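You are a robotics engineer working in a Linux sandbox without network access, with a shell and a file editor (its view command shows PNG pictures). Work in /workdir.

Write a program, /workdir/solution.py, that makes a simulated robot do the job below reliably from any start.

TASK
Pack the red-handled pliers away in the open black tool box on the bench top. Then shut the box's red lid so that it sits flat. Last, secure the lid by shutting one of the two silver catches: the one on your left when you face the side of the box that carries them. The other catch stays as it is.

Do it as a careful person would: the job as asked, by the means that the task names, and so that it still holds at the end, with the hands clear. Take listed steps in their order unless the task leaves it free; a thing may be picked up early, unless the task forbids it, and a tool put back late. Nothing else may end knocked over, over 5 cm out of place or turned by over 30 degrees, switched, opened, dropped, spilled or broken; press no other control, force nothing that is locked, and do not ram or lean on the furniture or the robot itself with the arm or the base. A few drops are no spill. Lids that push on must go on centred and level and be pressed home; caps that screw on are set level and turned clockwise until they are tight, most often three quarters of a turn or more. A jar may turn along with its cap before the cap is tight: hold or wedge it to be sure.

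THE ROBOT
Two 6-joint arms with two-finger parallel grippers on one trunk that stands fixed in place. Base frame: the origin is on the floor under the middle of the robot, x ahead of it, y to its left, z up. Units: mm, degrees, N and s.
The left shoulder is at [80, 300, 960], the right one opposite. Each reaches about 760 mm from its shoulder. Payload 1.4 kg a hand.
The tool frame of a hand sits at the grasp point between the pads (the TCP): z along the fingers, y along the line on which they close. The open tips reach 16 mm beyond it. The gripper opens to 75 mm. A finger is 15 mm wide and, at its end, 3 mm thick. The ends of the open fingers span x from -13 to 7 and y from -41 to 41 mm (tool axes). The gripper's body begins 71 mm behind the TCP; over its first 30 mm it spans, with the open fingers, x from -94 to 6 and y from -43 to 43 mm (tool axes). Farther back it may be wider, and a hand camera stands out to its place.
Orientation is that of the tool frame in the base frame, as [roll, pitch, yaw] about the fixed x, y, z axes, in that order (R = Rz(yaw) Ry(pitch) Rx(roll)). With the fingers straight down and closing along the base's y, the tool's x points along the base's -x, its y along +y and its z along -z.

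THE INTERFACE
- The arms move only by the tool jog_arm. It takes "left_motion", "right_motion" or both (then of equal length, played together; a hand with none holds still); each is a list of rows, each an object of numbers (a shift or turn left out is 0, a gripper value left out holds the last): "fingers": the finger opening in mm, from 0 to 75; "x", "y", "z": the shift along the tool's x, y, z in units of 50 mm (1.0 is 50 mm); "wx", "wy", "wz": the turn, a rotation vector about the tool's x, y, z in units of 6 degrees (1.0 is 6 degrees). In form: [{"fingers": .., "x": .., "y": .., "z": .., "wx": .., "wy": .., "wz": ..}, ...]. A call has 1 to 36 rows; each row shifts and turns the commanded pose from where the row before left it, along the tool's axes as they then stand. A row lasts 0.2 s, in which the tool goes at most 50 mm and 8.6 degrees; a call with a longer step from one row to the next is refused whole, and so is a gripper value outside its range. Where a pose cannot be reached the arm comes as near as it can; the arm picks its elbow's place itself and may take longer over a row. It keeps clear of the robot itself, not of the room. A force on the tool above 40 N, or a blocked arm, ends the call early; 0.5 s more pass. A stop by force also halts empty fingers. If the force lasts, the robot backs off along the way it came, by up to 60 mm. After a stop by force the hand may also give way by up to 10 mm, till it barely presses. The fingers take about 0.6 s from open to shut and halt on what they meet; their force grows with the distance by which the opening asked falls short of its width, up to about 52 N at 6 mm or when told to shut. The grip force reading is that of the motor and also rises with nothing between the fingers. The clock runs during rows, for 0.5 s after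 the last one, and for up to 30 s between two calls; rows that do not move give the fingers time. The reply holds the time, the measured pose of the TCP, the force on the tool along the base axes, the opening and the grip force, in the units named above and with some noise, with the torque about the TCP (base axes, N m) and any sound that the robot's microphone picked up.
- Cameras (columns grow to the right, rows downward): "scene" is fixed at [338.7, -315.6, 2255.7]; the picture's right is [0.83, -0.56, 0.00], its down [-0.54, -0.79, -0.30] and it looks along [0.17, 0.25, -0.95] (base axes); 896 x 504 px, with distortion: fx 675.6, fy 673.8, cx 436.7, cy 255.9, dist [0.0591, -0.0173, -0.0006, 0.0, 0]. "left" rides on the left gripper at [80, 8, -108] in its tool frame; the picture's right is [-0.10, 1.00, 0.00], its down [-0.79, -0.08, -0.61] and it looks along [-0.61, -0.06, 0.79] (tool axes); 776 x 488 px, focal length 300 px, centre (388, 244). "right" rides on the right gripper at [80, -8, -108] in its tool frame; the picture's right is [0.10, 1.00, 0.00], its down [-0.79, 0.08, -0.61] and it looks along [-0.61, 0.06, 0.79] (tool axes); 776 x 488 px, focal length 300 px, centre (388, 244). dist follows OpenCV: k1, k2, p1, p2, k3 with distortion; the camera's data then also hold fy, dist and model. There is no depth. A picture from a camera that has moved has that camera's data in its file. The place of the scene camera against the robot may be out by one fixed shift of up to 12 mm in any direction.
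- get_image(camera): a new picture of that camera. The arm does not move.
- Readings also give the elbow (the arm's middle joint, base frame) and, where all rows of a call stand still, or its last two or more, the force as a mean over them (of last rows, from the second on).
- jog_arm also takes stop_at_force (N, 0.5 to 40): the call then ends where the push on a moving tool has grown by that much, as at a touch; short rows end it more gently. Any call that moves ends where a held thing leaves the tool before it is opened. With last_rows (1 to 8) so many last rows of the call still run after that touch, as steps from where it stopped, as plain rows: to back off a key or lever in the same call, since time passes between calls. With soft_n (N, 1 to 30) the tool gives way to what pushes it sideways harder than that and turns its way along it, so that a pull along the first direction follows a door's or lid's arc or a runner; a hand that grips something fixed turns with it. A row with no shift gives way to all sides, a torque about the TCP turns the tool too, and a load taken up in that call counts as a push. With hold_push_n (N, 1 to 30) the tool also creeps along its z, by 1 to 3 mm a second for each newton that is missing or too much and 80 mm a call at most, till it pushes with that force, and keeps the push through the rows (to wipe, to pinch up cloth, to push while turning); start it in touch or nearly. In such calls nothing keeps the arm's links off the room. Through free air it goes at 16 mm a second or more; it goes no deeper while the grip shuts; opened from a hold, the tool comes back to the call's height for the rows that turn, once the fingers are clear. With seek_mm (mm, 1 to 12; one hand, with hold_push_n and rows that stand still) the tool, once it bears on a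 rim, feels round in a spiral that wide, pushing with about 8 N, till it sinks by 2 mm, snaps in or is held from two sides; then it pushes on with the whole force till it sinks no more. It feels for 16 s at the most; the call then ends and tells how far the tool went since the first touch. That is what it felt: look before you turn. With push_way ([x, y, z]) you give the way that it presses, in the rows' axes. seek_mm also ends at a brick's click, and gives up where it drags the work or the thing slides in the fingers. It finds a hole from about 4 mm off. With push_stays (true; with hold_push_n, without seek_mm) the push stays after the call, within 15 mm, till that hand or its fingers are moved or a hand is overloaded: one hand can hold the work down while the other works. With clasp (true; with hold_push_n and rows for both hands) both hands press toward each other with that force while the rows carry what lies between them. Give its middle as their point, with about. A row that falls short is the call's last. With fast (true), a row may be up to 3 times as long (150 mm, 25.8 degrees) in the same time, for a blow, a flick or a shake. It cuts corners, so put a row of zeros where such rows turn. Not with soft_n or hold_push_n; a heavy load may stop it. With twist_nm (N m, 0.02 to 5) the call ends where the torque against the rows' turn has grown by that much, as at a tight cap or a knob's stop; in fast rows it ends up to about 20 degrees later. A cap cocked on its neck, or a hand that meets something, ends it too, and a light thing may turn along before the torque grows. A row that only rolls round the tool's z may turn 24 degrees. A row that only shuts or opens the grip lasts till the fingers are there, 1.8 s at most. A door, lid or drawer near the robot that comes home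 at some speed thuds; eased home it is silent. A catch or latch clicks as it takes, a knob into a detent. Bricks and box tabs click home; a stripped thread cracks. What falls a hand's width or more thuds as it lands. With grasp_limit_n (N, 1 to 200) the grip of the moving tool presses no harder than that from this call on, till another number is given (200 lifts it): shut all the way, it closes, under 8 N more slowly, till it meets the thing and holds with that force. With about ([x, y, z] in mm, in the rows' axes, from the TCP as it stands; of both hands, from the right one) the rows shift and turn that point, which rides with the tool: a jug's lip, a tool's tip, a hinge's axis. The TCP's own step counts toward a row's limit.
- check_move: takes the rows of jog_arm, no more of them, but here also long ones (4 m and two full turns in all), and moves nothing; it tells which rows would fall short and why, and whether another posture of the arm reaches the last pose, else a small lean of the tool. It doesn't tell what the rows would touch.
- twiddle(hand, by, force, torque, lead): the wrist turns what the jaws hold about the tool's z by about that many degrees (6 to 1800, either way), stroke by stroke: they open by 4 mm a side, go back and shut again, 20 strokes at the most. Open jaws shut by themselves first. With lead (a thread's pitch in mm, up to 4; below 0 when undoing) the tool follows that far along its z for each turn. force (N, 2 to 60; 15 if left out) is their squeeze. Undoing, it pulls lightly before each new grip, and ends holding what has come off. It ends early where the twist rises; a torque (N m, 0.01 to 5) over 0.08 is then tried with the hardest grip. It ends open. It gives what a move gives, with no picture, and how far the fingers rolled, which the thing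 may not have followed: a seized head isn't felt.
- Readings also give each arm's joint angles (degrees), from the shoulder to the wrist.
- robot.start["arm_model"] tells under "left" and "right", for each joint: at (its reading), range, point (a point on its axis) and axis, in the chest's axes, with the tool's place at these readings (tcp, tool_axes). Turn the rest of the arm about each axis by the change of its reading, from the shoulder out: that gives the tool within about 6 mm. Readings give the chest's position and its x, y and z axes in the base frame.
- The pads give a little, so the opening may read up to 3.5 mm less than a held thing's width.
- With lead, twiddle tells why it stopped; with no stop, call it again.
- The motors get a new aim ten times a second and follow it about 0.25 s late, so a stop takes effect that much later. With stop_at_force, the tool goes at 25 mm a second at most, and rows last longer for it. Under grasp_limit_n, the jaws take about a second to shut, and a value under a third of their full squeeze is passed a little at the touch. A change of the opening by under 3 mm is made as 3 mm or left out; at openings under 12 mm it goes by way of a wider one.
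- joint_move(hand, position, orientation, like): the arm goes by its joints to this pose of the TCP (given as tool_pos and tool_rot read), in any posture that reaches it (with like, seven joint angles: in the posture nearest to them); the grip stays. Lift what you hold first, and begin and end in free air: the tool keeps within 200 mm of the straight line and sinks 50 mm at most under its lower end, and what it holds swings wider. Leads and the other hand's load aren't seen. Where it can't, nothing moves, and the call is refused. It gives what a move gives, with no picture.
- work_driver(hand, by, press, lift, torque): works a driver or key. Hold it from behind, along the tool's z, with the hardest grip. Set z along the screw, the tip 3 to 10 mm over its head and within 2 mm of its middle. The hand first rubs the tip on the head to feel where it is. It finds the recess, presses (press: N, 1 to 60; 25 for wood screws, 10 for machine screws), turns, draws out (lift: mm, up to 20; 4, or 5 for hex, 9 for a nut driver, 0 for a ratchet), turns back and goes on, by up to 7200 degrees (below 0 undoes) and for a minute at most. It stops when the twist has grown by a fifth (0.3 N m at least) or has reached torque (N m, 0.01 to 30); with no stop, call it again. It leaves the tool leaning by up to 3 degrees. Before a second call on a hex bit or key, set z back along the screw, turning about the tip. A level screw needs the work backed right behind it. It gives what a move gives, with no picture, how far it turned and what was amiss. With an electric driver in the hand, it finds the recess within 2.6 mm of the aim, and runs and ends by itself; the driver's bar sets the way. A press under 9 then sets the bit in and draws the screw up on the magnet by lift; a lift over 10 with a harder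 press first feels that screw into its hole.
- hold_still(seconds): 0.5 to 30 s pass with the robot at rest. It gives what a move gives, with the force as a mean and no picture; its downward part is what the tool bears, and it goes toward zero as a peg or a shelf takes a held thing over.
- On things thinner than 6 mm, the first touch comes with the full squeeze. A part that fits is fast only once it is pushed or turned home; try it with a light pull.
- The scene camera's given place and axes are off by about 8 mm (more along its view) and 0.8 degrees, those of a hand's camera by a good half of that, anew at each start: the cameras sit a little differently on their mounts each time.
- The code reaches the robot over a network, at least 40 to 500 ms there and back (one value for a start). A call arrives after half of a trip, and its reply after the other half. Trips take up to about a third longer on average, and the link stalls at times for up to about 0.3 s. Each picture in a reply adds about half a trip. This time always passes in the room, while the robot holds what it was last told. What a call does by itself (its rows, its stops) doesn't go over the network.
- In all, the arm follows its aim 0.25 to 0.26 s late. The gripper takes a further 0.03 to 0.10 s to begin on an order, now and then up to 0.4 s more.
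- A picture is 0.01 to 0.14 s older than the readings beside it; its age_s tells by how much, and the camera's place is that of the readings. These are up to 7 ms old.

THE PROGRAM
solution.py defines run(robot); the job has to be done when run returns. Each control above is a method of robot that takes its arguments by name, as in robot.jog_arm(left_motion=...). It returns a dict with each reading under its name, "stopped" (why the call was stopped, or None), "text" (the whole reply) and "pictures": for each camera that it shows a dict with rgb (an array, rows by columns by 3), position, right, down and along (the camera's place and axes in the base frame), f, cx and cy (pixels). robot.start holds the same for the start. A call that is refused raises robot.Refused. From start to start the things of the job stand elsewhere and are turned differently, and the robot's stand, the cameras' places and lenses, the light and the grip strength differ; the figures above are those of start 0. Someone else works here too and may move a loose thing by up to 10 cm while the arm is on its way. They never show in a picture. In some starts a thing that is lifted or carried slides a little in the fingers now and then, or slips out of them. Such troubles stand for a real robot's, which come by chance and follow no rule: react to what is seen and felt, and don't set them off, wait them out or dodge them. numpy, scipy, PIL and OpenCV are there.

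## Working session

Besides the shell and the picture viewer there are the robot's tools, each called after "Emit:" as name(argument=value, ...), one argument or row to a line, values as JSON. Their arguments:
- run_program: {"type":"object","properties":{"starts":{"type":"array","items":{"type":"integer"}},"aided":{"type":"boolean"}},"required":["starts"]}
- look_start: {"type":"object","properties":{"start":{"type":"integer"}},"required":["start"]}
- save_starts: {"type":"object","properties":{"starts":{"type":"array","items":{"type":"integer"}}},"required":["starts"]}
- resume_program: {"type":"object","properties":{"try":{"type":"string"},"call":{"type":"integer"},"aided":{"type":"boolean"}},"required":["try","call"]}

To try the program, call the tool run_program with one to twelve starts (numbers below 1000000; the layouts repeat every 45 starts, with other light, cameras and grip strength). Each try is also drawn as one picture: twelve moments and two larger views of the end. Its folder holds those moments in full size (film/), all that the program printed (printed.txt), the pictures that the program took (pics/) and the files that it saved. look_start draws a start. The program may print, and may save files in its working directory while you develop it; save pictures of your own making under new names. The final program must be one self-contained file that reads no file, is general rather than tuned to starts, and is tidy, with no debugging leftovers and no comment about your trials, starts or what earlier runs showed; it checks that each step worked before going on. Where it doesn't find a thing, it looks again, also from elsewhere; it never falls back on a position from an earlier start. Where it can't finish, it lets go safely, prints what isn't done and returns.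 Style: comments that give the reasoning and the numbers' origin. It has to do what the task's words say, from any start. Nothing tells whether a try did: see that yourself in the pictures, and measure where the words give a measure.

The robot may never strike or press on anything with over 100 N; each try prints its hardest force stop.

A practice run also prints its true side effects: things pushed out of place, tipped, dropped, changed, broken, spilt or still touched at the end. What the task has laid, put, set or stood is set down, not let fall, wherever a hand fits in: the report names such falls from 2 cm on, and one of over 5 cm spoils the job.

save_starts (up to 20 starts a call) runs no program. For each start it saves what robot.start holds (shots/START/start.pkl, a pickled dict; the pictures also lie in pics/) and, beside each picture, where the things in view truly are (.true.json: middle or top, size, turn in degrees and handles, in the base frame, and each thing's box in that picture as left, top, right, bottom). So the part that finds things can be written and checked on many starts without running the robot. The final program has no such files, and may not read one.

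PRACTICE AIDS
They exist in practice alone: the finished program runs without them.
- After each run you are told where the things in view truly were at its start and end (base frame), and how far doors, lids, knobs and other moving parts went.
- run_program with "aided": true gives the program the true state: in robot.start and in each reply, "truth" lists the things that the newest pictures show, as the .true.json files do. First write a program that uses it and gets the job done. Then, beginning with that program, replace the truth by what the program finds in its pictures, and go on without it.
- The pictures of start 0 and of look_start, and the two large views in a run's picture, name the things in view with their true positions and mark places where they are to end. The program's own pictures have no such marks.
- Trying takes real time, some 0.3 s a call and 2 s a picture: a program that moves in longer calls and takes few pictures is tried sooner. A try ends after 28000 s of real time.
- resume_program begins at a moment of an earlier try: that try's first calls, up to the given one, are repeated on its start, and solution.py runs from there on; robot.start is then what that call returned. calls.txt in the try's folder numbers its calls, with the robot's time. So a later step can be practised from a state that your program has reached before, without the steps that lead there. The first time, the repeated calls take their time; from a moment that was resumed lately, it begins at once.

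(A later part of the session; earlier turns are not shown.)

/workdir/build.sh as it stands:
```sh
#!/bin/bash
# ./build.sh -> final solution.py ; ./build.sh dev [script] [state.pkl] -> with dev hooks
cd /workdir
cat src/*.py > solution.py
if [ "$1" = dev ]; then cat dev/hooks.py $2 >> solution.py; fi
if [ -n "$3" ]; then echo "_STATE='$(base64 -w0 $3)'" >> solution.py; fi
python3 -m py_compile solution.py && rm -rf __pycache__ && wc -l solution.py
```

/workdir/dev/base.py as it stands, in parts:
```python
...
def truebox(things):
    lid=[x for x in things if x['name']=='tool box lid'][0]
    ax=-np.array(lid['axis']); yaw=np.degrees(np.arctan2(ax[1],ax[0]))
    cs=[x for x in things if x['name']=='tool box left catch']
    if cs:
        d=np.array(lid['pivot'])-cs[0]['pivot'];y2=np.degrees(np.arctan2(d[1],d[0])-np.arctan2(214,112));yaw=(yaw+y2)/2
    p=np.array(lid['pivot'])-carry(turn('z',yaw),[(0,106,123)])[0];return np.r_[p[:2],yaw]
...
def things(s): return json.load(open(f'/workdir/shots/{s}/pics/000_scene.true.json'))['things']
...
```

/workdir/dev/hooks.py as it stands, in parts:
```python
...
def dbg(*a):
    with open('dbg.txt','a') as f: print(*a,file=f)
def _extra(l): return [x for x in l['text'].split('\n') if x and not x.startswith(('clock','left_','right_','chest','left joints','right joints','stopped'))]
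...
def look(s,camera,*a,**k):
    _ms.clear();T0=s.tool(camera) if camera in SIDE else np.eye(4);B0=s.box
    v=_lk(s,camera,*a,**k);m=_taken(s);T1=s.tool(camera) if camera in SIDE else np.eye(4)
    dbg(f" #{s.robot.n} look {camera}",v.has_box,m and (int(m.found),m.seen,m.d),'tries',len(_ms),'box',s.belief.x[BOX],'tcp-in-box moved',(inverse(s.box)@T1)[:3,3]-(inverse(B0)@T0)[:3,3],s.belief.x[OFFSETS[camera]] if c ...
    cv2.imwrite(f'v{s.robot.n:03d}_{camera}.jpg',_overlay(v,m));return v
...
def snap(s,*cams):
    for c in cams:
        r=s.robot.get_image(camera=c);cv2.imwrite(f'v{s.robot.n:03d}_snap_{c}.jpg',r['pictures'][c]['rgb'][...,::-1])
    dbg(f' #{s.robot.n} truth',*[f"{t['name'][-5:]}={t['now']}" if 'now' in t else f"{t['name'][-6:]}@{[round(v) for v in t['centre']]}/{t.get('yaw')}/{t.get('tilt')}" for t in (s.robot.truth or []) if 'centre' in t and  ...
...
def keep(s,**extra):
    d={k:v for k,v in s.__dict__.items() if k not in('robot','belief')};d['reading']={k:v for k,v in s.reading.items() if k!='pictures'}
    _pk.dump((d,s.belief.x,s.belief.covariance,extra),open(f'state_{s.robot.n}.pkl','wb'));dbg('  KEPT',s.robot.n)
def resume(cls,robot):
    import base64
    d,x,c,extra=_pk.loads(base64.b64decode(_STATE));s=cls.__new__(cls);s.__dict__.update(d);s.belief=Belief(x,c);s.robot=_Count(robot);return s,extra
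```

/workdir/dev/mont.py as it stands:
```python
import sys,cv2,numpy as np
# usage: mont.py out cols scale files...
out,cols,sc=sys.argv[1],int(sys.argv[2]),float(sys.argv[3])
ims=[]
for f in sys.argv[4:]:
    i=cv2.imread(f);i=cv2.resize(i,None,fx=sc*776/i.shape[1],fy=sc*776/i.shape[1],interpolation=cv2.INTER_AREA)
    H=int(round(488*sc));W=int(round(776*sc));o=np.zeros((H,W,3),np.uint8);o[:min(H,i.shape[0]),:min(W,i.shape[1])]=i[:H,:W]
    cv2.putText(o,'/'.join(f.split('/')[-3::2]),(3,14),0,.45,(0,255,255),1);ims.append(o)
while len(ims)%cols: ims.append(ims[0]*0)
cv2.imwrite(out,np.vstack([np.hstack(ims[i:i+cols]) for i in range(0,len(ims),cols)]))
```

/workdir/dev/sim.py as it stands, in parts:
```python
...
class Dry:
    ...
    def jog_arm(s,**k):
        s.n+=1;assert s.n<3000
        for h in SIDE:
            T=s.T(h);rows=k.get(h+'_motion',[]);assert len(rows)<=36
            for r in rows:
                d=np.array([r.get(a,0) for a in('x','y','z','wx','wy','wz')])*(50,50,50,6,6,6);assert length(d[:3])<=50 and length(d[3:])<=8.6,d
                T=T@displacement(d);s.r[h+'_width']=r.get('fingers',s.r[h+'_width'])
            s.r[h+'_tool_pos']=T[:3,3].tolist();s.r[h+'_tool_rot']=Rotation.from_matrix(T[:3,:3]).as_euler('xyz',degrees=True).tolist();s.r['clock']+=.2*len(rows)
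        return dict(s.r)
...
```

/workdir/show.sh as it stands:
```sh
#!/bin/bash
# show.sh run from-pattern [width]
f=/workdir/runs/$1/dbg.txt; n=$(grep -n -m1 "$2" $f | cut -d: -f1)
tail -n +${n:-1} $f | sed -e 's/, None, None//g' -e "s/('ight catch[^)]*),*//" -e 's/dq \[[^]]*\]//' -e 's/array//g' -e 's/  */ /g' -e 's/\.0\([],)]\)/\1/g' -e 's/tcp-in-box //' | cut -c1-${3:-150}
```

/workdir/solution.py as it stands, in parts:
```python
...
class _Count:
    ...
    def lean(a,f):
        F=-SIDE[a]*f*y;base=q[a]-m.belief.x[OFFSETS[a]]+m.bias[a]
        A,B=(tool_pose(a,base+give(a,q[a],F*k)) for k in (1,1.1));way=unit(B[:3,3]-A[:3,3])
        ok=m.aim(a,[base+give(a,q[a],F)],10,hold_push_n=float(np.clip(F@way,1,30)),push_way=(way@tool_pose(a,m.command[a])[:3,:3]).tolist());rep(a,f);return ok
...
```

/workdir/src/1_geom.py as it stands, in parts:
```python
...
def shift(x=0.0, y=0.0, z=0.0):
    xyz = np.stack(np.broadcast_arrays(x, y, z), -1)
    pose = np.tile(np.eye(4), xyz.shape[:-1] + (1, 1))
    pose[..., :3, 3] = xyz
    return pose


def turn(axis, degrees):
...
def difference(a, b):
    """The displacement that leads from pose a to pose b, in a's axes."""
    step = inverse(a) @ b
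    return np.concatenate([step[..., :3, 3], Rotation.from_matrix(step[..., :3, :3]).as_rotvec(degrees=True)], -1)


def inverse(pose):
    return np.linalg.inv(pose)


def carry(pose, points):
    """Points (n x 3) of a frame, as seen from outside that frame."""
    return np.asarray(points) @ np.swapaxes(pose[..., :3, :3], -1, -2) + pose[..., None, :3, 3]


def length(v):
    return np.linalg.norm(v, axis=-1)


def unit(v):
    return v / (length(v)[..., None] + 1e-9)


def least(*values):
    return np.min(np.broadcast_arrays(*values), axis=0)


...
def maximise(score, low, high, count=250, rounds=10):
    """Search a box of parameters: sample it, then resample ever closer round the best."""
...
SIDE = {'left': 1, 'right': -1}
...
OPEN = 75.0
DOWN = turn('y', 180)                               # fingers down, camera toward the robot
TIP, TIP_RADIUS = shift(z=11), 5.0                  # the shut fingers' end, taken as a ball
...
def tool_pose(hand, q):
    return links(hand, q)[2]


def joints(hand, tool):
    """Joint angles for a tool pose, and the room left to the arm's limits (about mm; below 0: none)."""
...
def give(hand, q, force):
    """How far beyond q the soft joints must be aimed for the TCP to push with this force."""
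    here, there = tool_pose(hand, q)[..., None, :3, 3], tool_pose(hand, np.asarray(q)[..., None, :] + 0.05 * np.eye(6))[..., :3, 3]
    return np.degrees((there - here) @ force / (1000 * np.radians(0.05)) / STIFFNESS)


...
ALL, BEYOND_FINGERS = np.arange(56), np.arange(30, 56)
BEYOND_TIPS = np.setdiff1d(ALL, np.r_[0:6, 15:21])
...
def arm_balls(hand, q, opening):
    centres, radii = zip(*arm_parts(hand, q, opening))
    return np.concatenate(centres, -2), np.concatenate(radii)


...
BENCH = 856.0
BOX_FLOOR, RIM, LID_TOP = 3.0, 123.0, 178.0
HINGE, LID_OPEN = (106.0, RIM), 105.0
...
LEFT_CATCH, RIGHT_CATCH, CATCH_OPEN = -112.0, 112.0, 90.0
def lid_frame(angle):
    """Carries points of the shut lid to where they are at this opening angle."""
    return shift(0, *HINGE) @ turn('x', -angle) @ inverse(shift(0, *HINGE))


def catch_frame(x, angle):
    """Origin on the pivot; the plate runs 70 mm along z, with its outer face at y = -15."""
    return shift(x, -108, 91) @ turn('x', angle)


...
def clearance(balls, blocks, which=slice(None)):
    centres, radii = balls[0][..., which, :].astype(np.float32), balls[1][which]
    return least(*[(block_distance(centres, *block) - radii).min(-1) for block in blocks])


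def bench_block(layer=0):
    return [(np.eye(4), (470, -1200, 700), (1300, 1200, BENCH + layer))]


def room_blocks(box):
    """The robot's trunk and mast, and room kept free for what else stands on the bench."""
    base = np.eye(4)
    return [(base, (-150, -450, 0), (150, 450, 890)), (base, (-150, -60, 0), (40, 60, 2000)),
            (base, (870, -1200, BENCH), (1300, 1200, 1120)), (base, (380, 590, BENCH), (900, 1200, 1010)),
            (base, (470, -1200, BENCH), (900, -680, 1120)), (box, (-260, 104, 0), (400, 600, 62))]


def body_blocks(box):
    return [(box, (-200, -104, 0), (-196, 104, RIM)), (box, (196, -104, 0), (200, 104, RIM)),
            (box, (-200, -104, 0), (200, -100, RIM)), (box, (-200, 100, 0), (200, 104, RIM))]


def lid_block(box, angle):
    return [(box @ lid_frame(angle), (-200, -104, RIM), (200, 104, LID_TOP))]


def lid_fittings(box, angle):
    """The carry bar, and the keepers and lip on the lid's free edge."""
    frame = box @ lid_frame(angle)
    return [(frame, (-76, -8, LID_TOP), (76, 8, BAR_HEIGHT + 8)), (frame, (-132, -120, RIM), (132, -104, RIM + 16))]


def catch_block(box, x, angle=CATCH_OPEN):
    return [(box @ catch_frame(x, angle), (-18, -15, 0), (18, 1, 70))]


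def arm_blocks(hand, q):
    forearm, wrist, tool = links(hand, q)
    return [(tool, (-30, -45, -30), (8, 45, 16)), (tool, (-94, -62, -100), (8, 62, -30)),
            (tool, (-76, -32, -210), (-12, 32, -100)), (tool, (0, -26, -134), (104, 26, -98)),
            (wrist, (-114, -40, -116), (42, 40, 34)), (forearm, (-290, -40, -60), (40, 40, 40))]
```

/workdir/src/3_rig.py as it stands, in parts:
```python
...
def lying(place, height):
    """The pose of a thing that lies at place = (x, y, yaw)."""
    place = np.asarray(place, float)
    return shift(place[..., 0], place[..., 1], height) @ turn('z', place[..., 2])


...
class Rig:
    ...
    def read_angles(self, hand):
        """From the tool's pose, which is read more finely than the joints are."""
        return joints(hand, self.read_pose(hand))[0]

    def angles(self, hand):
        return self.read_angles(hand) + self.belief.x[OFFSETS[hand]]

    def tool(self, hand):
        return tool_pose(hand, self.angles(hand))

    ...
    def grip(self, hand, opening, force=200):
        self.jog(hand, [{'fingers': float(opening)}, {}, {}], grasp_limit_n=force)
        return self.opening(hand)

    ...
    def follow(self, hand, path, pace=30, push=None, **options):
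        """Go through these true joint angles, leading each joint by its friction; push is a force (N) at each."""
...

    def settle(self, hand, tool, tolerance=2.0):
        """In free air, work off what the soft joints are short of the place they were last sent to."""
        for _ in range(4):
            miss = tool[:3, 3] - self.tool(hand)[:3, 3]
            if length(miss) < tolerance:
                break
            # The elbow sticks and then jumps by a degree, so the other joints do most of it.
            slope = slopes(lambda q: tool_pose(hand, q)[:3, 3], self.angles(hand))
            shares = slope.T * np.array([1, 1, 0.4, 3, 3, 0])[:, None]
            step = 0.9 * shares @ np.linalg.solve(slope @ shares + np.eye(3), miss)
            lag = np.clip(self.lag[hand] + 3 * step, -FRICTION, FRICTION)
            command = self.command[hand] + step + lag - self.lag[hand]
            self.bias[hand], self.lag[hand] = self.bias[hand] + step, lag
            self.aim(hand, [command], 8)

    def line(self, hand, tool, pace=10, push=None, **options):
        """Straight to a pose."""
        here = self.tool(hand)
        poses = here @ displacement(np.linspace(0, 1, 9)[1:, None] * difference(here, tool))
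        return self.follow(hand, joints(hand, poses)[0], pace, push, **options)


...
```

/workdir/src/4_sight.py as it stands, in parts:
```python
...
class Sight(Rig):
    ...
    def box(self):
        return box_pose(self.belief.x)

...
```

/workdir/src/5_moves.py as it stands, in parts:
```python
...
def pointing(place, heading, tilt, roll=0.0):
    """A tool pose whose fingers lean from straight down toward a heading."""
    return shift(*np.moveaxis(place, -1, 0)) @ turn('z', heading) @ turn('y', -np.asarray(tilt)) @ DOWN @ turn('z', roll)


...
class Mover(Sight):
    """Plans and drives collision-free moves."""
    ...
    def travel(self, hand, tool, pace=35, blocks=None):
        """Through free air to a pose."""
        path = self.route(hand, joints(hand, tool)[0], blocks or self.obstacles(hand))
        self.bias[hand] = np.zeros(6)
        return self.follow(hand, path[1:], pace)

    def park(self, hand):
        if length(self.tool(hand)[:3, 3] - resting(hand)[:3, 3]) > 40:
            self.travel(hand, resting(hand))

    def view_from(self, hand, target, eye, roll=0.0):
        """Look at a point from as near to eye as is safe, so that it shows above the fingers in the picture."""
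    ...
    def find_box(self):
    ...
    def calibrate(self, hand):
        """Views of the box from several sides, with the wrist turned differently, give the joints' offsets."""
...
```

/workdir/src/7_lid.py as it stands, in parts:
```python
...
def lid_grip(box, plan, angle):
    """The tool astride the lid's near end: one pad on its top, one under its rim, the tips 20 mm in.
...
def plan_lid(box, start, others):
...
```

```bash
cd /workdir && ./show.sh 015_start12 "KEPT" 170 | grep -v "stops so far: .'\]$"; echo; ./show.sh 015_start18 "KEPT" 170 | grep -E "PUSH|truth|STOP|DRAG|KEPT"
```

```text
 KEPT 33
 #34 t=89 l to [ 489.7 94.7 1022.3] err [-0.7 2.6 -4.5] F [-0.2, 0.8, -0.5] w 55.2 
 #35 truth pliers@[640, -130, 868]/-17.0/1 x lid=2.4 catch=90.0 ol box@[684, 144, 921]/0.0/0
 #36 grip left (60,) {} -> 60.1 0.0
 #37 truth pliers@[640, -130, 868]/-17.0/1 x lid=2.4 catch=90.0 ol box@[684, 144, 921]/0.0/0
 #38 t=94 l to [ 434.7 93.1 1022.3] err [ 5. 4.1 -2.5] F [6.2, -1.8, -1.5] w 60.1 
 #39 grip left (0,) {} -> 55.2 52.1
DRAGGED
 #40 truth pliers@[640, -130, 868]/-17.0/1 x lid=2.9 catch=90.0 ol box@[641, 138, 921]/-2.0/0

 KEPT 25
 #27 truth pliers@[685, -256, 868]/-80.0/1 x lid=4.3 catch=90.0 ol box@[679, 67, 921]/-31.0/0
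 #29 truth pliers@[685, -256, 868]/-80.0/1 x lid=2.4 catch=90.0 ol box@[679, 67, 921]/-31.0/0
 #30 left STOP/TEXT None ['heard: thud']
 #33 truth pliers@[685, -256, 868]/-80.0/1 x lid=-0.0 catch=90.0 ol box@[659, 80, 921]/-34.0/0
 #49 truth pliers@[685, -256, 868]/-80.0/1 x lid=-0.0 catch=3.1 ol box@[659, 80, 921]/-34.0/0
 KEPT 49
 PUSH right 0 t=136.2 (([-113.1, -130.3, 152.5]), ([-1.2, -7.6, 1.2])) (([-106.1, 110.3, 145.1]), ([ 4. , 7.9, -0.1]))
 PUSH left 4 t=140.1 (([-113. , -130.2, 152.6]), ([-0.7, -7.6, 1.6])) (([-104.3, 108.2, 144.2]), ([ 3.8, 11.2, -0.7]))
 PUSH right 4 t=142.1 (([-114.2, -129.5, 153.7]), ([ 0.5, -5.7, -1.3])) (([-104.3, 108.2, 144. ]), ([ 3.4, 10.5, -0.2]))
 #52 truth pliers@[685, -256, 868]/-80.0/1 x lid=-0.0 catch=2.9 ol box@[659, 80, 921]/-34.0/0
 PUSH left 8 t=145.0 (([-114.2, -129.5, 153.7]), ([ 0.3, -5.5, -1.6])) (([-103. , 105.7, 145.4]), ([ 3.2, 14.2, -0.3]))
 PUSH right 8 t=146.9 (([-115. , -128.8, 153.9]), ([ 0.3, -11. , -1.1])) (([-102.9, 105.8, 145.3]), ([ 3.6, 14.4, -0.7]))
 #55 truth pliers@[685, -256, 868]/-80.0/1 x lid=-0.0 catch=2.5 ol box@[659, 80, 921]/-34.0/0
 PUSH left 12 t=149.9 (([-115. , -128.8, 154. ]), ([ 1.2, -11. , -1.1])) (([-100.5, 103.5, 147.4]), ([ 1.5, 18. , -0.6]))
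 PUSH right 12 t=151.7 (([-115.4, -128.2, 154.5]), ([ 1.2, -11.8, -2.4])) (([-100.3, 103.5, 147.1]), ([ 2.8, 18. , -0.6]))
 #58 truth pliers@[685, -256, 868]/-80.0/1 x lid=-0.0 catch=2.1 ol box@[659, 80, 921]/-34.0/0
 #59 left STOP/TEXT None ['heard: click']
 PUSH left 16 t=154.7 (([-115.3, -128.1, 155. ]), ([ 0.6, -12.5, -2.4])) (([-97.5, 99.2, 147.3]), ([ 1.5, 24.4, -0.7]))
 PUSH right 16 t=156.5 (([-115.7, -127.8, 155.1]), ([ -0.7, -16.4, -1.3])) (([-97.6, 99.3, 147.2]), ([ 1.4, 22. , -1.9]))
 #61 truth pliers@[685, -256, 868]/-80.0/1 x lid=-0.0 catch=-0.0 ol box@[658, 79, 921]/-34.0/0
 #62 left STOP/TEXT stopped in row 5 (left hand): the arm was blocked (hand on something outside); the commanded pose is now the measured one ['stops so far: 1']
 PUSH left 20 t=159.9 (([-111.8, -130. , 153.6]), ([0.7, 0.2, 0.7])) (([-87.2, 106.4, 143.9]), ([ 4.5, 4.8, -0.4]))
 #63 truth pliers@[685, -256, 868]/-80.0/1 x lid=-0.0 catch=0.0 ol box@[659, 75, 921]/-35.0/0
 #64 right STOP/TEXT None ['stops so far: 1']
 PUSH right 16 t=163.2 (([-129.1, -120.1, 157.4]), ([ 2.5, -7.2, -2.3])) (([-92.6, 113.3, 144.2]), ([-0.5, 1.3, -0.2]))
 #65 left STOP/TEXT None ['stops so far: 1']
 PUSH left 16 t=166.3 (([-131. , -120.9, 157.1]), ([ 0.6, -12.6, -1.6])) (([-95.3, 103.9, 145.2]), ([ 9.1, 23.8, -1.7]))
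 #66 right STOP/TEXT None ['stops so far: 1']
 PUSH right 12 t=168.2 (([-130.8, -122.8, 156.9]), ([ -0.1, -14.3, 0. ])) (([-97.2, 102.3, 144.9]), ([ 4.1, 17.2, -2.1]))
 #67 left STOP/TEXT None ['stops so far: 1']
 PUSH left 12 t=170.3 (([-130.9, -123. , 156.9]), ([ -0.5, -13. , -0.7])) (([-97.8, 103.4, 145.1]), ([ 9.8, 22.7, -2.2]))
 #68 right STOP/TEXT None ['stops so far: 1']
 PUSH right 8 t=172.2 (([-130.4, -123.5, 156.8]), ([ -0.2, -10.3, -1.7])) (([-98.1, 103. , 145.1]), ([ 8.7, 22.7, 0.3]))
 #69 left STOP/TEXT None ['stops so far: 1']
 PUSH left 8 t=174.2 (([-130.4, -123.7, 156.7]), ([ -1.1, -11.5, -1.5])) (([-101.7, 104.6, 145. ]), ([ 6.8, 18.8, -1.8]))
 #70 right STOP/TEXT None ['stops so far: 1']
 PUSH right 4 t=176.1 (([-129.8, -124.8, 156.6]), ([-0.3, -9. , -0.7])) (([-102.3, 103.9, 144.9]), ([ 5.8, 16.9, -1. ]))
 #71 left STOP/TEXT None ['stops so far: 1']
 PUSH left 4 t=178.2 (([-129.8, -124.8, 156.6]), ([-0.6, -8.7, -1.6])) (([-106.4, 105.5, 145.5]), ([ 6. , 15.6, -0.2]))
 #72 right STOP/TEXT None ['stops so far: 1']
 PUSH right 1 t=180.0 (([-129.5, -125.1, 156.6]), ([ 0.3, -7.5, -2. ])) (([-106.6, 105.3, 145.5]), ([ 5.4, 15.4, 0.8]))
 #73 left STOP/TEXT None ['stops so far: 1']
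 PUSH left 1 t=182.2 (([-129.6, -125.2, 156.6]), ([-0. , -8.1, -2. ])) (([-109.1, 106.4, 145.6]), ([ 1.2, 7.6, -0.8]))
 PUSH right -1 t=184.3 (([-136.1, -167.7, 156.6]), ([ 1.2, 3. , -0.8])) (([-156.5, 86.9, 175.8]), ([ -4.7, -11.5, -2.4]))
 #76 truth pliers@[685, -256, 868]/-80.0/1 x lid=-0.0 catch=0.0 ol box@[641, 74, 921]/-32.0/0
```

```bash
cd /workdir && ls runs | tail -5 && ls runs/015_start12 | head -40
./show.sh 015_start18 "lid plan" 170 | head -16
```

```text
014_start12
014_start18
014_start20
015_start12
015_start18
calls.txt
dbg.txt
film
film.png
pics
printed.txt
solution.py
state_33.pkl
v001_scene.jpg
v004_scene.jpg
v007_right.jpg
v009_right.jpg
v011_right.jpg
v013_right.jpg
v015_right.jpg
v017_right.jpg
v021_left.jpg
v023_left.jpg
v025_left.jpg
v027_left.jpg
v035_snap_left.jpg
v037_snap_left.jpg
v040_snap_left.jpg
lid plan [-60.2 0. 10. ] 33.991490015634156
 #20 t=59 l to [ 546.4 350.9 1132.4] err [ 1.2 -0.3 -1.1] F [4.4, 0.5, 1.7] w 75.0 
 #21 look left False (20, 32, ([-0.1, 0.6, 0.1, -0.5, -0.1, -0.3])) tries 1 box [670.3 70.8 -31.2] moved [0. 0. 0.] [-0.7 0.8 0.6 2.5 0.9 0.8]
 #22 t=62 l to [ 563.5 340.6 1132.4] err [-0.2 1.1 0.7] F [-3.8, -0.7, -2.5] w 75.0 
 #22 settle 0x err [-0.2 1.1 0.7]
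 #23 t=65 l to [ 593.5 322.5 1132.4] err [-1.7 -0.2 0.1] F [-5.3, -1.7, -1.9] w 75.0 
 #24 grip left (0, 10) {} -> 55.1 11.2
 #25 t=75 l to [ 476.3 128.7 1040.5] err [-0.7 -3.7 -1.6] F [-0.6, 1.5, 1.5] w 54.9 
 KEPT 25
 #26 t=78 l to [ 473.2 123.6 1022.3] err [-0.9 -3.1 -2.2] F [1, 0.7, 0.7] w 54.9 
 #27 truth pliers@[685, -256, 868]/-80.0/1 x lid=4.3 catch=90.0 ol box@[679, 67, 921]/-31.0/0
 #28 grip left (60,) {} -> 60.1 0.4
 #29 truth pliers@[685, -256, 868]/-80.0/1 x lid=2.4 catch=90.0 ol box@[679, 67, 921]/-31.0/0
 #30 left STOP/TEXT None ['heard: thud']
 #30 t=84 l to [ 422.1 144. 1023.2] err [-0.9 0.8 -9.7] F [3.7, -1.1, -2.1] w 59.9 
 #31 grip left (0,) {} -> 0.0 42.5
```

```bash
cd /workdir/runs && python3 ../dev/mont.py /tmp/m3.png 2 0.8 015_start12/v035_snap_left.jpg 015_start12/v040_snap_left.jpg 015_start18/v027_snap_left.jpg 015_start18/v029_snap_left.jpg
```

```text
(no output)
```

View /tmp/m3.png

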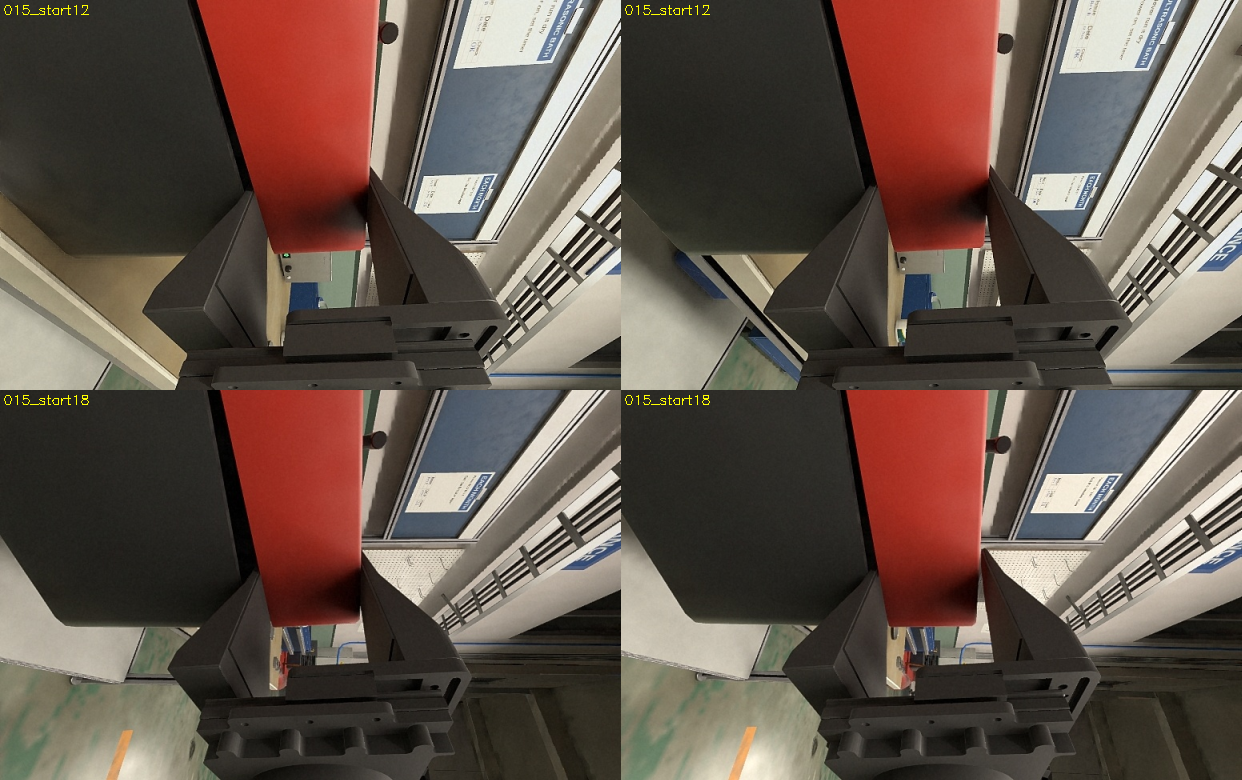

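```bash
cd /workdir && cat > dev/t26.py <<'E'
exec(open('/workdir/dev/base.py').read())
def steady_touch(box, plan):
    y, z, heading, tilt, roll = np.moveaxis(plan, -1, 0)
    return box @ shift(-200 - TIP_RADIUS, y, z) @ pointing(np.zeros(3), heading, tilt, roll) @ inverse(TIP)
def plan_steady(box, others):
    def score(plan):
        rooms = []
        for back in (0, 50):
            q, room = joints('right', steady_touch(box, plan) @ shift(z=-back))
            balls = arm_balls('right', q, 0)
            rooms += [room, clearance(balls, others), clearance(balls, body_blocks(box), BEYOND_FINGERS), 15+5*clearance(balls, body_blocks(box), BEYOND_TIPS)]
        return np.minimum(least(*rooms), 30) - 0.05 * plan[:, 2]
    return maximise(score, (-75, 20, -20, 50, -180), (60, 100, 70, 120, 180), 200)
for s in range(30):
    b=truebox(things(s));box=lying(b,BENCH);o=bench_block(0)+room_blocks(box)
    p,v=plan_lid(box,105,o+catch_block(box,LEFT_CATCH))
    la=sum([arm_blocks('left',joints('left',lid_grip(box,p,1)@shift(z=-k))[0]) for k in (0,45)],[])
    r,u=plan_steady(box,o+la)
    print(s,b,p,r,round(u))
E
python3 dev/t26.py
cat > dev/x7.py <<'E'
def run(robot):
    m,_=resume(Mover,robot);g,h='right','left';rest=dict(m.command);keys=('x','y','z','wx','wy','wz')
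    def rep(f):
        l=m.reading;dbg(f'  PUSH {f} t={l["clock"]}',*[(carry(inverse(m.box)@m.tool(a),[(0,0,16)])[0],np.array(l[a+'_wrist_force'])@m.box[:3,:3]) for a in (g,h)],'dq',m.read_angles(h)-q0,l['stopped'],_extra(l))
    q0=m.read_angles(h);line=unit(m.tool(h)[:3,3]-m.tool(g)[:3,3])
    def squeeze(f):
        mo={}
        for a in SIDE:
            goal=rest[a]+give(a,rest[a],-SIDE[a]*f*line);A=tool_pose(a,m.command[a]);step=difference(A,tool_pose(a,goal));al=line@A[:3,:3]
            step[:3]-=al*(step[:3]@al);m.command[a]=goal
            mo[a+'_motion']=[dict(zip(keys,(step/(50,50,50,6,6,6)/12).tolist()))]*12+[{}]*8
        m.reading=m.robot.jog_arm(**mo,hold_push_n=f,clasp=True);rep(f);snap(m,h)
        return not m.reading['stopped']
    rep(0)
    for f in (6,10,14,18,22,26,30,20,10,1,1):
        if not squeeze(f): break
    mo={a+'_motion':[dict(zip(keys,(SIDE[a]*line@tool_pose(a,m.command[a])[:3,:3]/8).tolist()))]*5 for a in SIDE}
    m.reading=m.robot.jog_arm(**mo);rep(-1);snap(m,'scene')
E
./build.sh dev dev/x7.py runs/015_start18/state_49.pkl
```

```text
0 [677.4 -30.7   4. ] [-60.  -0.   0.] [ 59.8  88.5 -20.   50.8 -19.7] 11
1 [708.4 163.1   2.4] [-60.    0.    0.1] [ 60.   49.2 -14.5  97.1 127.9] 12
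2 [691.9 -43.5   9.7] [-60.   -0.   -1.7] [ 60.   80.6 -20.   53.9 -18.9] 4
3 [668.5 122.2 -11.7] [-60.    0.    0.1] [ 60.   44.7   4.1  99.2 135.3] 14
4 [660. -19.   0.] [-60.  -0.   0.] [ 50.3  99.7 -20.   50.  -16.6] 10
5 [676.   58.3 -18.1] [-60.    0.    0.1] [-62.7  20.   57.3  79.5 108.8] 8
6 [720.1  81.6  -5.9] [-60.    0.    0.1] [-70.5  20.2  70.   75.7  61.8] -2
7 [716.9  65.4  -9.3] [-60.    0.    0.1] [-70.6  20.   32.5  83.2  82.4] 4
8 [696.5 152.    1.4] [-60.    0.    0.1] [ 32.7  35.4  -1.  106.5 -60.3] 5
9 [667.6  70.9   7.4] [-60.  -0.   0.] [ 40.6  99.6 -18.8  50.    2.5] 2
10 [710. 127.   0.] [-60.    0.    0.1] [-75.   30.2  57.4  84.9 -94.4] 3
11 [685.  46.   0.] [-60.    0.    0.1] [59.3 92.5 -5.9 50.  -7.9] 1
12 [684.  144.    0.6] [-60.    0.    0.1] [-67.8  20.4  33.2  83.9  82. ] 5
13 [651.9 187.   -1.7] [-60.   0.   0.] [-63.2  20.   46.   82.  108.7] 13
14 [723.2  64.    1.7] [-60.    0.    0.1] [-74.8  20.   70.   75.5  62. ] -2
15 [710.  -2.   0.] [-60.    0.    0.1] [ 60.   99.3 -12.5  50.  -10.7] 9
16 [675.2 -14.1 -26.2] [-60.    0.    0.1] [-70.1  20.   43.8  78.7 105.2] 7
17 [694.2 159.9 -17.4] [-60.1   0.    0.7] [-75.   22.6  33.8  88.8  88. ] 16
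18 [680.7  65.9 -30.8] [-60.1  -0.   -0. ] [-72.7  23.3  37.6  87.  104.1] 16
19 [682.2 130.5  21.7] [-59.9  -0.1  -5.3] [-74.1  20.4  67.2  76.1  57.8] -1
20 [690.9 -35.8  18.1] [-60.3   5.4 -14.2] [-74.9  20.3  68.1  63.   92.8] 8
21 [680.1  99.1  21.1] [-60.   -0.   -6.8] [-75.   62.1  70.   83.  101.8] 2
22 [707.  193.9  17.6] [-60.  -0.   0.] [-75.   36.7  43.   84.4  83.8] -5
23 [678.8 -34.8  -3.9] [-60.    0.    0.1] [ 60.   95.9 -16.5  50.2 -17. ] 11
24 [684.4 -37.7   4.6] [-60.  -0.   0.] [ 60.   88.9 -20.   50.2 -16.5] 11
25 [701.1  95.7  20.5] [-59.9  -0.   -4.4] [-68.2  23.3  65.4  77.7  62.3] -2
26 [682.3   4.5 -16.8] [-60.    0.    0.1] [-65.8  20.   51.7  77.6 107.9] 6
27 [685.1 169.1  -8.1] [-60.    0.    0.1] [ 32.1  40.1   0.9  99.1 122.7] 18
28 [713.5  10.1  13.9] [-60.    0.1  -1.5] [ 60.   83.7 -20.   52.6 -15.6] 4
29 [705.9  46.9 -30.7] [-60.    0.    0.1] [-75.   25.9  33.5  88.3  96.9] 13
1050 solution.py
```

Emit:
resume_program(
  try="015_start18",
  call=49,
  aided=true,
)

```text
start 18: the program ran to its end; ended at 168 s after 12 calls; force stops 1, the hardest at 40 N; side effects: none; picture: runs/016_start18/film.png
truly, at the start (base frame, mm): pliers middle [685.0, -256.0, 868.0], turned -80.0 degrees; tool box top [681.0, 66.0, 863.0], turned -31.0 degrees; tool box lid middle [771.0, 217.0, 1078.0], turned to 105.0 degrees (shut 0.0, open 105.0); tool box left catch middle [512.0, 1.0, 939.0], turned to 90.0 degrees (shut 0.0, open 90.0); rubber mallet middle [650.0, 500.0, 889.0], turned -80.0 degrees; oily hose clamp middle [680.0, -426.0, 866.0], turned 0.0 degrees; tool box right catch middle [704.0, -114.0, 939.0], turned to 90.0 degrees (shut 0.0, open 90.0); tool box middle [681.0, 66.0, 921.0], turned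 -31.0 degrees; oily hose clamp middle [680.0, -556.0, 866.0], turned 0.0 degrees; greasy bearing middle [600.0, -700.0, 866.0], turned 0.0 degrees
truly, at the end (base frame, mm): pliers middle [685.0, -256.0, 868.0], turned -80.0 degrees; tool box lid middle [701.0, 107.0, 1026.0], turned to -0.0 degrees (shut 0.0, open 105.0); tool box left catch middle [544.0, 72.0, 986.0], turned to 0.0 degrees (shut 0.0, open 90.0); rubber mallet middle [650.0, 500.0, 889.0], turned -80.0 degrees; tool box middle [703.0, 110.0, 921.0], turned -34.0 degrees; tool box right catch middle [718.0, -71.0, 939.0], turned to 90.0 degrees (shut 0.0, open 90.0); steel angle bracket middle [860.0, 475.0, 885.0], turned -70.0 degrees; solenoid valve middle [1032.0, 248.0, 891.0], turned -89.0 degrees; solenoid valve middle [1029.0, 122.0, 891.0], turned -91.0 degrees
truly, parts that move: tool box lid turns from 0 (shut) to 105 (open) degrees: 105 at the start, -0 to 105 on the way, -0 at the end; tool box left catch turns from 0 (shut) to 90 (open) degrees: 90 at the start, -0 to 90 on the way, 0 at the end; tool box right catch turns from 0 (shut) to 90 (open) degrees: 90 at the start, 90 to 90 on the way, 90 at the end
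```

```bash
cd /workdir && sed -e 's/array//g' -e 's/  */ /g' -e 's/pliers@[^x]*x//' runs/016_start18/dbg.txt | cut -c1-230
```

```text
 PUSH 0 t=136.2 (([-113.1, -130.3, 152.5]), ([-1.2, -7.6, 1.2])) (([-106.1, 110.3, 145.1]), ([ 4. , 7.9, -0.1])) dq [0. 0. 0. 0. 0. 0.] None []
 PUSH 6 t=143.1 (([-114.6, -117.3, 153. ]), ([ -1.7, -17. , 1. ])) (([-106.3, 118.1, 150.1]), ([-1.8, 2.7, -1.4])) dq [-0.5 1.1 -3.9 3. 0.9 -1.5] None []
 #2 truth  lid=-0.0 catch=1.4 ol box@[666, 85, 921]/-36.0/0
 PUSH 10 t=148.9 (([-110.8, -105.9, 153.8]), ([ -2.3, -21.7, 1.6])) (([-108.7, 125.4, 147.6]), ([ 2.2, 13.6, -0.2])) dq [-1.2 1.3 -4.4 3.1 1.6 -2.5] None ['heard: click']
 #4 truth  lid=-0.0 catch=-0.0 ol box@[675, 90, 921]/-36.0/0
 PUSH 14 t=154.8 (([-105.7, -93.8, 153.8]), ([ -3.4, -26.4, 2.3])) (([-110.1, 134.3, 136.1]), ([ 1.2, 16.6, -2.3])) dq [-1.8 0.7 -1.9 0.5 3.9 -2.4] None []
 #6 truth  lid=-0.0 catch=-0.0 ol box@[686, 97, 921]/-36.0/0
 PUSH 18 t=160.7 (([-99.5, -81.6, 153.9]), ([ -2.9, -31.1, 2.6])) (([-111.2, 143.4, 133.7]), ([ 1.2, 19.7, -3.4])) dq [-2.4 -0.5 0.1 -2.4 6. -3. ] None []
 #8 truth  lid=-0.0 catch=-0.0 ol box@[698, 106, 921]/-34.0/0
 PUSH 22 t=163.6 (([-91.2, -79.3, 158.5]), ([ 0.2, 0.6, -1.2])) (([-108. , 157.5, 132.2]), ([ 0.5, -0.2, -1.2])) dq [-2.7 -1.6 0.7 -4.9 10.6 -3.2] stopped in row 6 (right hand): the force on the tool passed its limit at 40 N (the 
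 #10 truth  lid=-0.0 catch=-0.0 ol box@[703, 110, 921]/-34.0/0
 PUSH -1 t=166.5 (([-101.2, -105.9, 147.5]), ([ 0.7, 6.6, -1.5])) (([-121.4, 173.4, 155.6]), ([-3.2, -4.8, 0.1])) dq [ -5.1 9.7 -26. 16.4 5.8 -9.1] None ['stops so far: 1, the hardest at 40 N']
 #12 truth  lid=-0.0 catch=0.0 ol box@[703, 110, 921]/-34.0/0
```

```bash
cd /workdir
cat > src/7_lid.py <<'E'


# ---------------------------------------------------------------- the lid and the catch

def lid_grip(box, plan, angle):
    """The tool astride the lid's near end: one pad on its top, one under its rim, the tips 20 mm in.

    The carry bar would be out of reach when the box is turned to the right."""
    y, first, last = np.moveaxis(plan, -1, 0)
    swing = last + (first - last) * angle / LID_OPEN
    return (box @ lid_frame(angle) @ shift(-196, y, (RIM + LID_TOP) / 2)
            @ turn('z', swing) @ turn('y', 90) @ turn('z', 90))


def plan_lid(box, start, others):
    def score(plan):
        rooms = []
        for angle, back in [(start, 55), (0, 55)] + [(angle, 0) for angle in np.linspace(start, 0, 6)]:
            q, room = joints('left', lid_grip(box, plan, angle) @ shift(z=-back))
            balls = arm_balls('left', q, OPEN)
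            rooms += [room, clearance(balls, others), clearance(balls, lid_block(box, angle) + body_blocks(box), BEYOND_FINGERS)]
        return np.minimum(least(*rooms), 35) - 0.1 * np.abs(plan[:, 1:]).sum(1) - 0.05 * np.abs(plan[:, 0] + 40)

    return maximise(score, (-65, -40, -40), (-10, 40, 40), 150)


def catch_touch(box, plan, angle, depth=0.0, radius=46.0):
    """The tool with its shut fingertips on the catch's outer face, while that stands at this angle."""
    heading, tilt, roll, last_heading, last_tilt = np.moveaxis(plan, -1, 0)
    share = np.clip(angle / CATCH_OPEN, 0, 1)
    place = carry(catch_frame(LEFT_CATCH, angle), [(0, depth - 15 - TIP_RADIUS, radius)])[0]
    return box @ pointing(place, last_heading + share * (heading - last_heading), last_tilt + share * (tilt - last_tilt), roll) @ inverse(TIP)


def plan_catch(box, others):
    def score(plan):
        rooms = []
        for angle, depth, back in [(90, -20, 60), (90, -20, 0), (60, 0, 0), (30, 0, 0), (0, 0, 0), (0, 0, 50)]:
            q, room = joints('right', catch_touch(box, plan, angle, depth) @ shift(z=-back))
            balls = arm_balls('right', q, 0)
            rooms += [room, 10 + clearance(balls, others), 10 + 2 * clearance(balls, catch_block(box, LEFT_CATCH, angle), BEYOND_TIPS)]
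        straight = catch_touch(box, plan, 0)[:, :3, 2] @ box[:3, 1]
        return np.minimum(least(*rooms), 30) + 60 * straight

    return maximise(score, (50, 50, -180, 30, 50), (100, 95, 180, 100, 95), 150)


def plan_rest(hand, box, low, high, force, others):
    """A pose with the shut fingertips on top of the box, somewhere between two of its points,
    and the fingers as nearly along the force as there is room for."""
    def pose(plan):
        return box @ pointing(plan[..., :3], *np.moveaxis(plan[..., 3:], -1, 0)) @ shift(z=-16)

    def score(plan):
        rooms = []
        for back in (0, 45):
            q, room = joints(hand, pose(plan) @ shift(z=-back))
            balls = arm_balls(hand, q, 0)
            rooms += [room - 5, clearance(balls, others, BEYOND_FINGERS), 20 + 2 * clearance(balls, others, BEYOND_TIPS)]
        return np.minimum(least(*rooms), 30) + 40 * pose(plan)[:, :3, 2] @ unit(force) - 0.05 * length(plan[:, :3] - np.add(low, high) / 2)

    plan, value = maximise(score, (*low, -120, 0, -180), (*high, 120, 65, 180), 200)
    return pose(plan), plan, value
E
cat > dev/t26.py <<'E'
exec(open('/workdir/dev/base.py').read())
for s in range(30):
    b=truebox(things(s));box=lying(b,BENCH);o=bench_block(20)+room_blocks(box)+body_blocks(box)
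    p,v=plan_lid(box,105,bench_block(20)+room_blocks(box)+catch_block(box,LEFT_CATCH))
    la=sum([arm_blocks('left',joints('left',lid_grip(box,p,a)@shift(z=-k))[0]) for a,k in ((0,0),(0,45),(10,0))],[])
    T,r,u=plan_rest('right',box,(-112,-138,79),(-112,-138,79),np.array([0,0,-8.]),o+la+lid_block(box,0)+lid_fittings(box,0))
    q,rm=joints('right',T);cl=clearance(arm_balls('right',q,0),la)
    F=box[:3,:3]@(0,-10,-27.)
    T2,r2,u2=plan_rest('left',box,(-160,-60,178),(-100,20,178),F,o+lid_block(box,0)+lid_fittings(box,0))
    print(s,b,'steady',r[3:],round(rm),round(cl),'| hold',r2,round(joints('left',T2)[1]),round(np.degrees(np.arccos(T2[:3,2]@unit(F)))))
E
python3 dev/t26.py
```

```text
0 [677.4 -30.7   4. ] steady [51.3 32.7 59.8] 62 31 | hold [-137.1  -16.7  178.   -64.8   38.2   81.6] 40 21
1 [708.4 163.1   2.4] steady [39.3 42.5 43. ] 37 31 | hold [-135.2  -21.6  178.   -53.1   34.5   71.1] 42 22
2 [691.9 -43.5   9.7] steady [42.5 38.2 49.1] 42 31 | hold [-149.4    9.5  178.   -67.2   37.7   84.5] 38 20
3 [668.5 122.2 -11.7] steady [64.1 27.7 74.5] 44 31 | hold [-132.7  -20.4  178.   -43.3   32.9   66.1] 49 24
4 [660. -19.   0.] steady [ 54.3  18.5 148.3] 38 34 | hold [-134.   -20.7  178.   -63.5   35.9   77.5] 42 20
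5 [676.   58.3 -18.1] steady [ 81.2  20.4 143.7] 37 38 | hold [-143.   -14.9  178.   -44.3   35.4   64.4] 44 25
6 [720.1  81.6  -5.9] steady [47.4 34.8 54.1] 36 32 | hold [-135.5  -16.8  178.   -44.4   35.1   78.1] 39 25
7 [716.9  65.4  -9.3] steady [ 66.4  25.5 141.2] 36 37 | hold [-137.    -8.6  178.   -45.6   36.4   71.7] 45 26
8 [696.5 152.    1.4] steady [42.3 39.  48.5] 38 30 | hold [-128.6  -20.2  178.   -53.2   34.3   70.4] 43 21
9 [667.6  70.9   7.4] steady [48.6 33.9 56.2] 40 31 | hold [-130.5  -20.4  178.   -65.2   33.9   73.2] 49 17
10 [710. 127.   0.] steady [42.8 38.8 48.7] 36 31 | hold [-129.7  -20.1  178.   -48.3   33.7   77.4] 39 22
11 [685.  46.   0.] steady [53.3 31.7 62.1] 46 31 | hold [-133.5  -16.2  178.   -59.4   35.3   74. ] 42 20
12 [684.  144.    0.6] steady [46.  35.8 53.5] 36 30 | hold [-133.7  -23.6  178.   -54.2   33.5   68.9] 47 20
13 [651.9 187.   -1.7] steady [50.1 33.3 57.9] 37 31 | hold [-130.6  -20.8  178.   -50.4   31.5   67. ] 42 20
14 [723.2  64.    1.7] steady [41.9 38.9 47.7] 41 30 | hold [-136.8  -18.   178.   -57.5   38.1   75.4] 42 23
15 [710.  -2.   0.] steady [48.5 33.9 56.2] 38 31 | hold [-140.5  -18.   178.   -55.8   38.3   82.8] 39 24
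16 [675.2 -14.1 -26.2] steady [ 88.2  17.6 147.9] 36 35 | hold [-133.3  -26.   178.   -37.1   36.2   71.2] 41 28
17 [694.2 159.9 -17.4] steady [57.8 32.6 69. ] 35 30 | hold [-132.4  -17.2  178.   -32.2   34.5   67. ] 42 29
18 [680.7  65.9 -30.8] steady [ 92.2  20.3 137.2] 36 32 | hold [-144.9  -20.1  178.   -23.    33.    70. ] 42 31
19 [682.2 130.5  21.7] steady [33.  49.3 38.7] 37 31 | hold [-131.9  -17.5  178.   -69.3   32.6   82.3] 41 15
20 [690.9 -35.8  18.1] steady [ 28.   26.9 144.7] 40 38 | hold [-153.4   17.6  178.   -72.2   37.7 -123.1] 37 19
21 [680.1  99.1  21.1] steady [34.6 47.3 41. ] 36 32 | hold [-129.6  -19.9  178.   -72.9   34.3   80.8] 42 16
22 [707.  193.9  17.6] steady [34.3 55.8 39.3] 36 30 | hold [-131.1  -18.3  178.   -62.8   33.8   76.2] 43 18
23 [678.8 -34.8  -3.9] steady [ 56.5  19.3 147.4] 39 32 | hold [-140.8  -17.4  178.   -58.1   36.9   79. ] 41 22
24 [684.4 -37.7   4.6] steady [49.5 33.9 55.1] 54 34 | hold [-140.2  -13.2  178.   -64.7   38.9   82.7] 36 22
25 [701.1  95.7  20.5] steady [33.  50.6 36.3] 35 34 | hold [-139.4  -13.8  178.   -67.9   34.1   86.1] 38 17
26 [682.3   4.5 -16.8] steady [ 76.7  19.4 147. ] 37 34 | hold [-138.5  -17.5  178.   -44.5   35.5   72.4] 42 25
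27 [685.1 169.1  -8.1] steady [49.2 34.4 58.2] 35 30 | hold [-129.8  -19.2  178.   -38.6   31.9   71.7] 43 24
28 [713.5  10.1  13.9] steady [36.3 45.4 39.8] 37 31 | hold [-144.6  -10.7  178.   -71.1   41.    81.5] 36 23
29 [705.9  46.9 -30.7] steady [ 89.3  21.8 136.2] 39 32 | hold [-136.6  -29.2  178.   -30.1   38.5   64.5] 44 33
```

```bash
cd /workdir && python3 - <<'E'
p='/workdir/src/3_rig.py';s=open(p).read()
s=s.replace('''    def settle(self, hand, tool, tolerance=2.0):''','''    def lean(self, hand, q, force):
        """Push with this force on what the hand rests on at joint angles q.

        The robot's own force control trims the push along the way in which the arm is softest for it."""
        near, far = (tool_pose(hand, q + give(hand, q, share * force))[:3, 3] for share in (1, 1.1))
        way = unit(far - near)
        return self.follow(hand, [q], 12, force, hold_push_n=float(np.clip(force @ way, 1, 30)),
                           push_way=(way @ tool_pose(hand, self.command[hand])[:3, :3]).tolist())

    def settle(self, hand, tool, tolerance=2.0):''')
open(p,'w').write(s)
E
cat > dev/x6.py <<'E'
def run(robot):
    m=Mover(robot);m.find_box()
    for h in ('right','left'):
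        m.calibrate(h)
        if h=='right': m.park(h)
    h,g='left','right';o=bench_block(20)+room_blocks(m.box)
    p,v=plan_lid(m.box,105,o+catch_block(m.box,LEFT_CATCH));dbg('lid plan',p,v)
    m.travel(h,lid_grip(m.box,p,105)@shift(z=-55));m.look(h)
    T=lid_grip(m.box,p,105)@shift(z=-35);m.line(h,T);m.settle(h,T)
    T=lid_grip(m.box,p,105);m.line(h,T)
    m.grip(h,0,10)
    m.follow(h,joints(h,lid_grip(m.box,p,np.linspace(105,12,19)))[0],12);m.lid=10
    la=sum([arm_blocks(h,joints(h,lid_grip(m.box,p,a)@shift(z=-k))[0]) for a,k in ((0,0),(0,45),(10,0))],[])
    ob=o+body_blocks(m.box)+lid_block(m.box,0)+lid_fittings(m.box,0)
    F=np.array([0,0,-8.]);T,r,u=plan_rest(g,m.box,(-112,-138,79),(-112,-138,79),F,ob+la+lid_block(m.box,10)+lid_fittings(m.box,10));dbg('steady',r,u)
    m.grip(g,0);B=m.box;m.travel(g,T@shift(z=-45));m.look(g);T=m.box@inverse(B)@T
    m.line(g,T@shift(z=-15));m.settle(g,T@shift(z=-15));m.line(g,T,6);m.follow(g,[joints(g,T)[0]],10,F);snap(m,g)
    m.follow(h,joints(h,lid_grip(m.box,p,np.linspace(12,3,5)))[0],3);m.grip(h,60);snap(m,h)
    m.line(h,lid_grip(m.box,p,3)@shift(z=-55),6);snap(m,g)
    if m.grip(h,0)>5: dbg('DRAGGED');snap(m,h);return
    m.lid=0;m.line(g,T@shift(z=-45));m.park(g)
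    m.view_from(h,carry(m.box,[(-120,0,120)])[0],carry(m.box,[(-400,250,300)])[0]);snap(m)
    o=bench_block(20)+room_blocks(m.box)+body_blocks(m.box)+lid_block(m.box,0)
    F=m.box[:3,:3]@(0,-10,-27.);T,r,u=plan_rest(h,m.box,(-160,-40,178),(-100,20,178),F,o+lid_fittings(m.box,0));dbg('hold',r,u)
    m.travel(h,T@shift(z=-45));m.line(h,T,6);m.follow(h,[joints(h,T)[0]],10,.15*F);snap(m,h)
    c,w=plan_catch(m.box,o+catch_block(m.box,RIGHT_CATCH)+arm_blocks(h,m.angles(h)));dbg('catch plan',c,w)
    m.travel(g,catch_touch(m.box,c,90,-20)@shift(z=-60));m.look(g)
    T=catch_touch(m.box,c,90,-20);m.line(g,T)
    m.follow(g,[joints(g,catch_touch(m.box,c,b))[0] for b in np.linspace(90,4,13)],8);m.catch=0
    T=catch_touch(m.box,c,4,-14,60);m.line(g,catch_touch(m.box,c,4,-14));m.line(g,T);m.settle(g,T,1.5)
    m.line(g,catch_touch(m.box,c,4,-2,60),5);snap(m,g);keep(m)
    press(m)
def press(m):
    g,h='right','left';q={a:m.angles(a) for a in SIDE};y=m.box[:3,1];F=m.box[:3,:3]@(0,-10,-27.)
    def rep(a,f):
        l=m.reading;dbg(f'  PUSH {a} {f} t={l["clock"]}',*[(carry(inverse(m.box)@m.tool(a),[(0,0,16)])[0],np.array(l[a+'_wrist_force'])@m.box[:3,:3]) for a in (g,h)])
    rep(g,0)
    for f in (5,10,14,18,22,26,30):
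        ok=m.lean(h,q[h],F*min(1,(f+6)/28));rep(h,f)
        ok=ok and m.lean(g,q[g],f*y);rep(g,f);snap(m,g)
        if not ok: break
    if ok: m.lean(g,q[g],y);rep(g,1)
    m.line(g,m.tool(g)@shift(z=-50));m.lean(h,q[h],F*.05);rep(h,1);m.line(h,m.tool(h)@shift(z=-50));snap(m,g,'scene')
E
sed -i "s/            T=s.T(h);rows=k.get/            T=s.T(h);rows=k.get/" dev/sim.py; ./build.sh dev dev/x6.py && timeout 300 python3 dev/sim.py 18 12
```

```text
1082 solution.py
18 dry ok 6.3
12 dry ok 5.5
```

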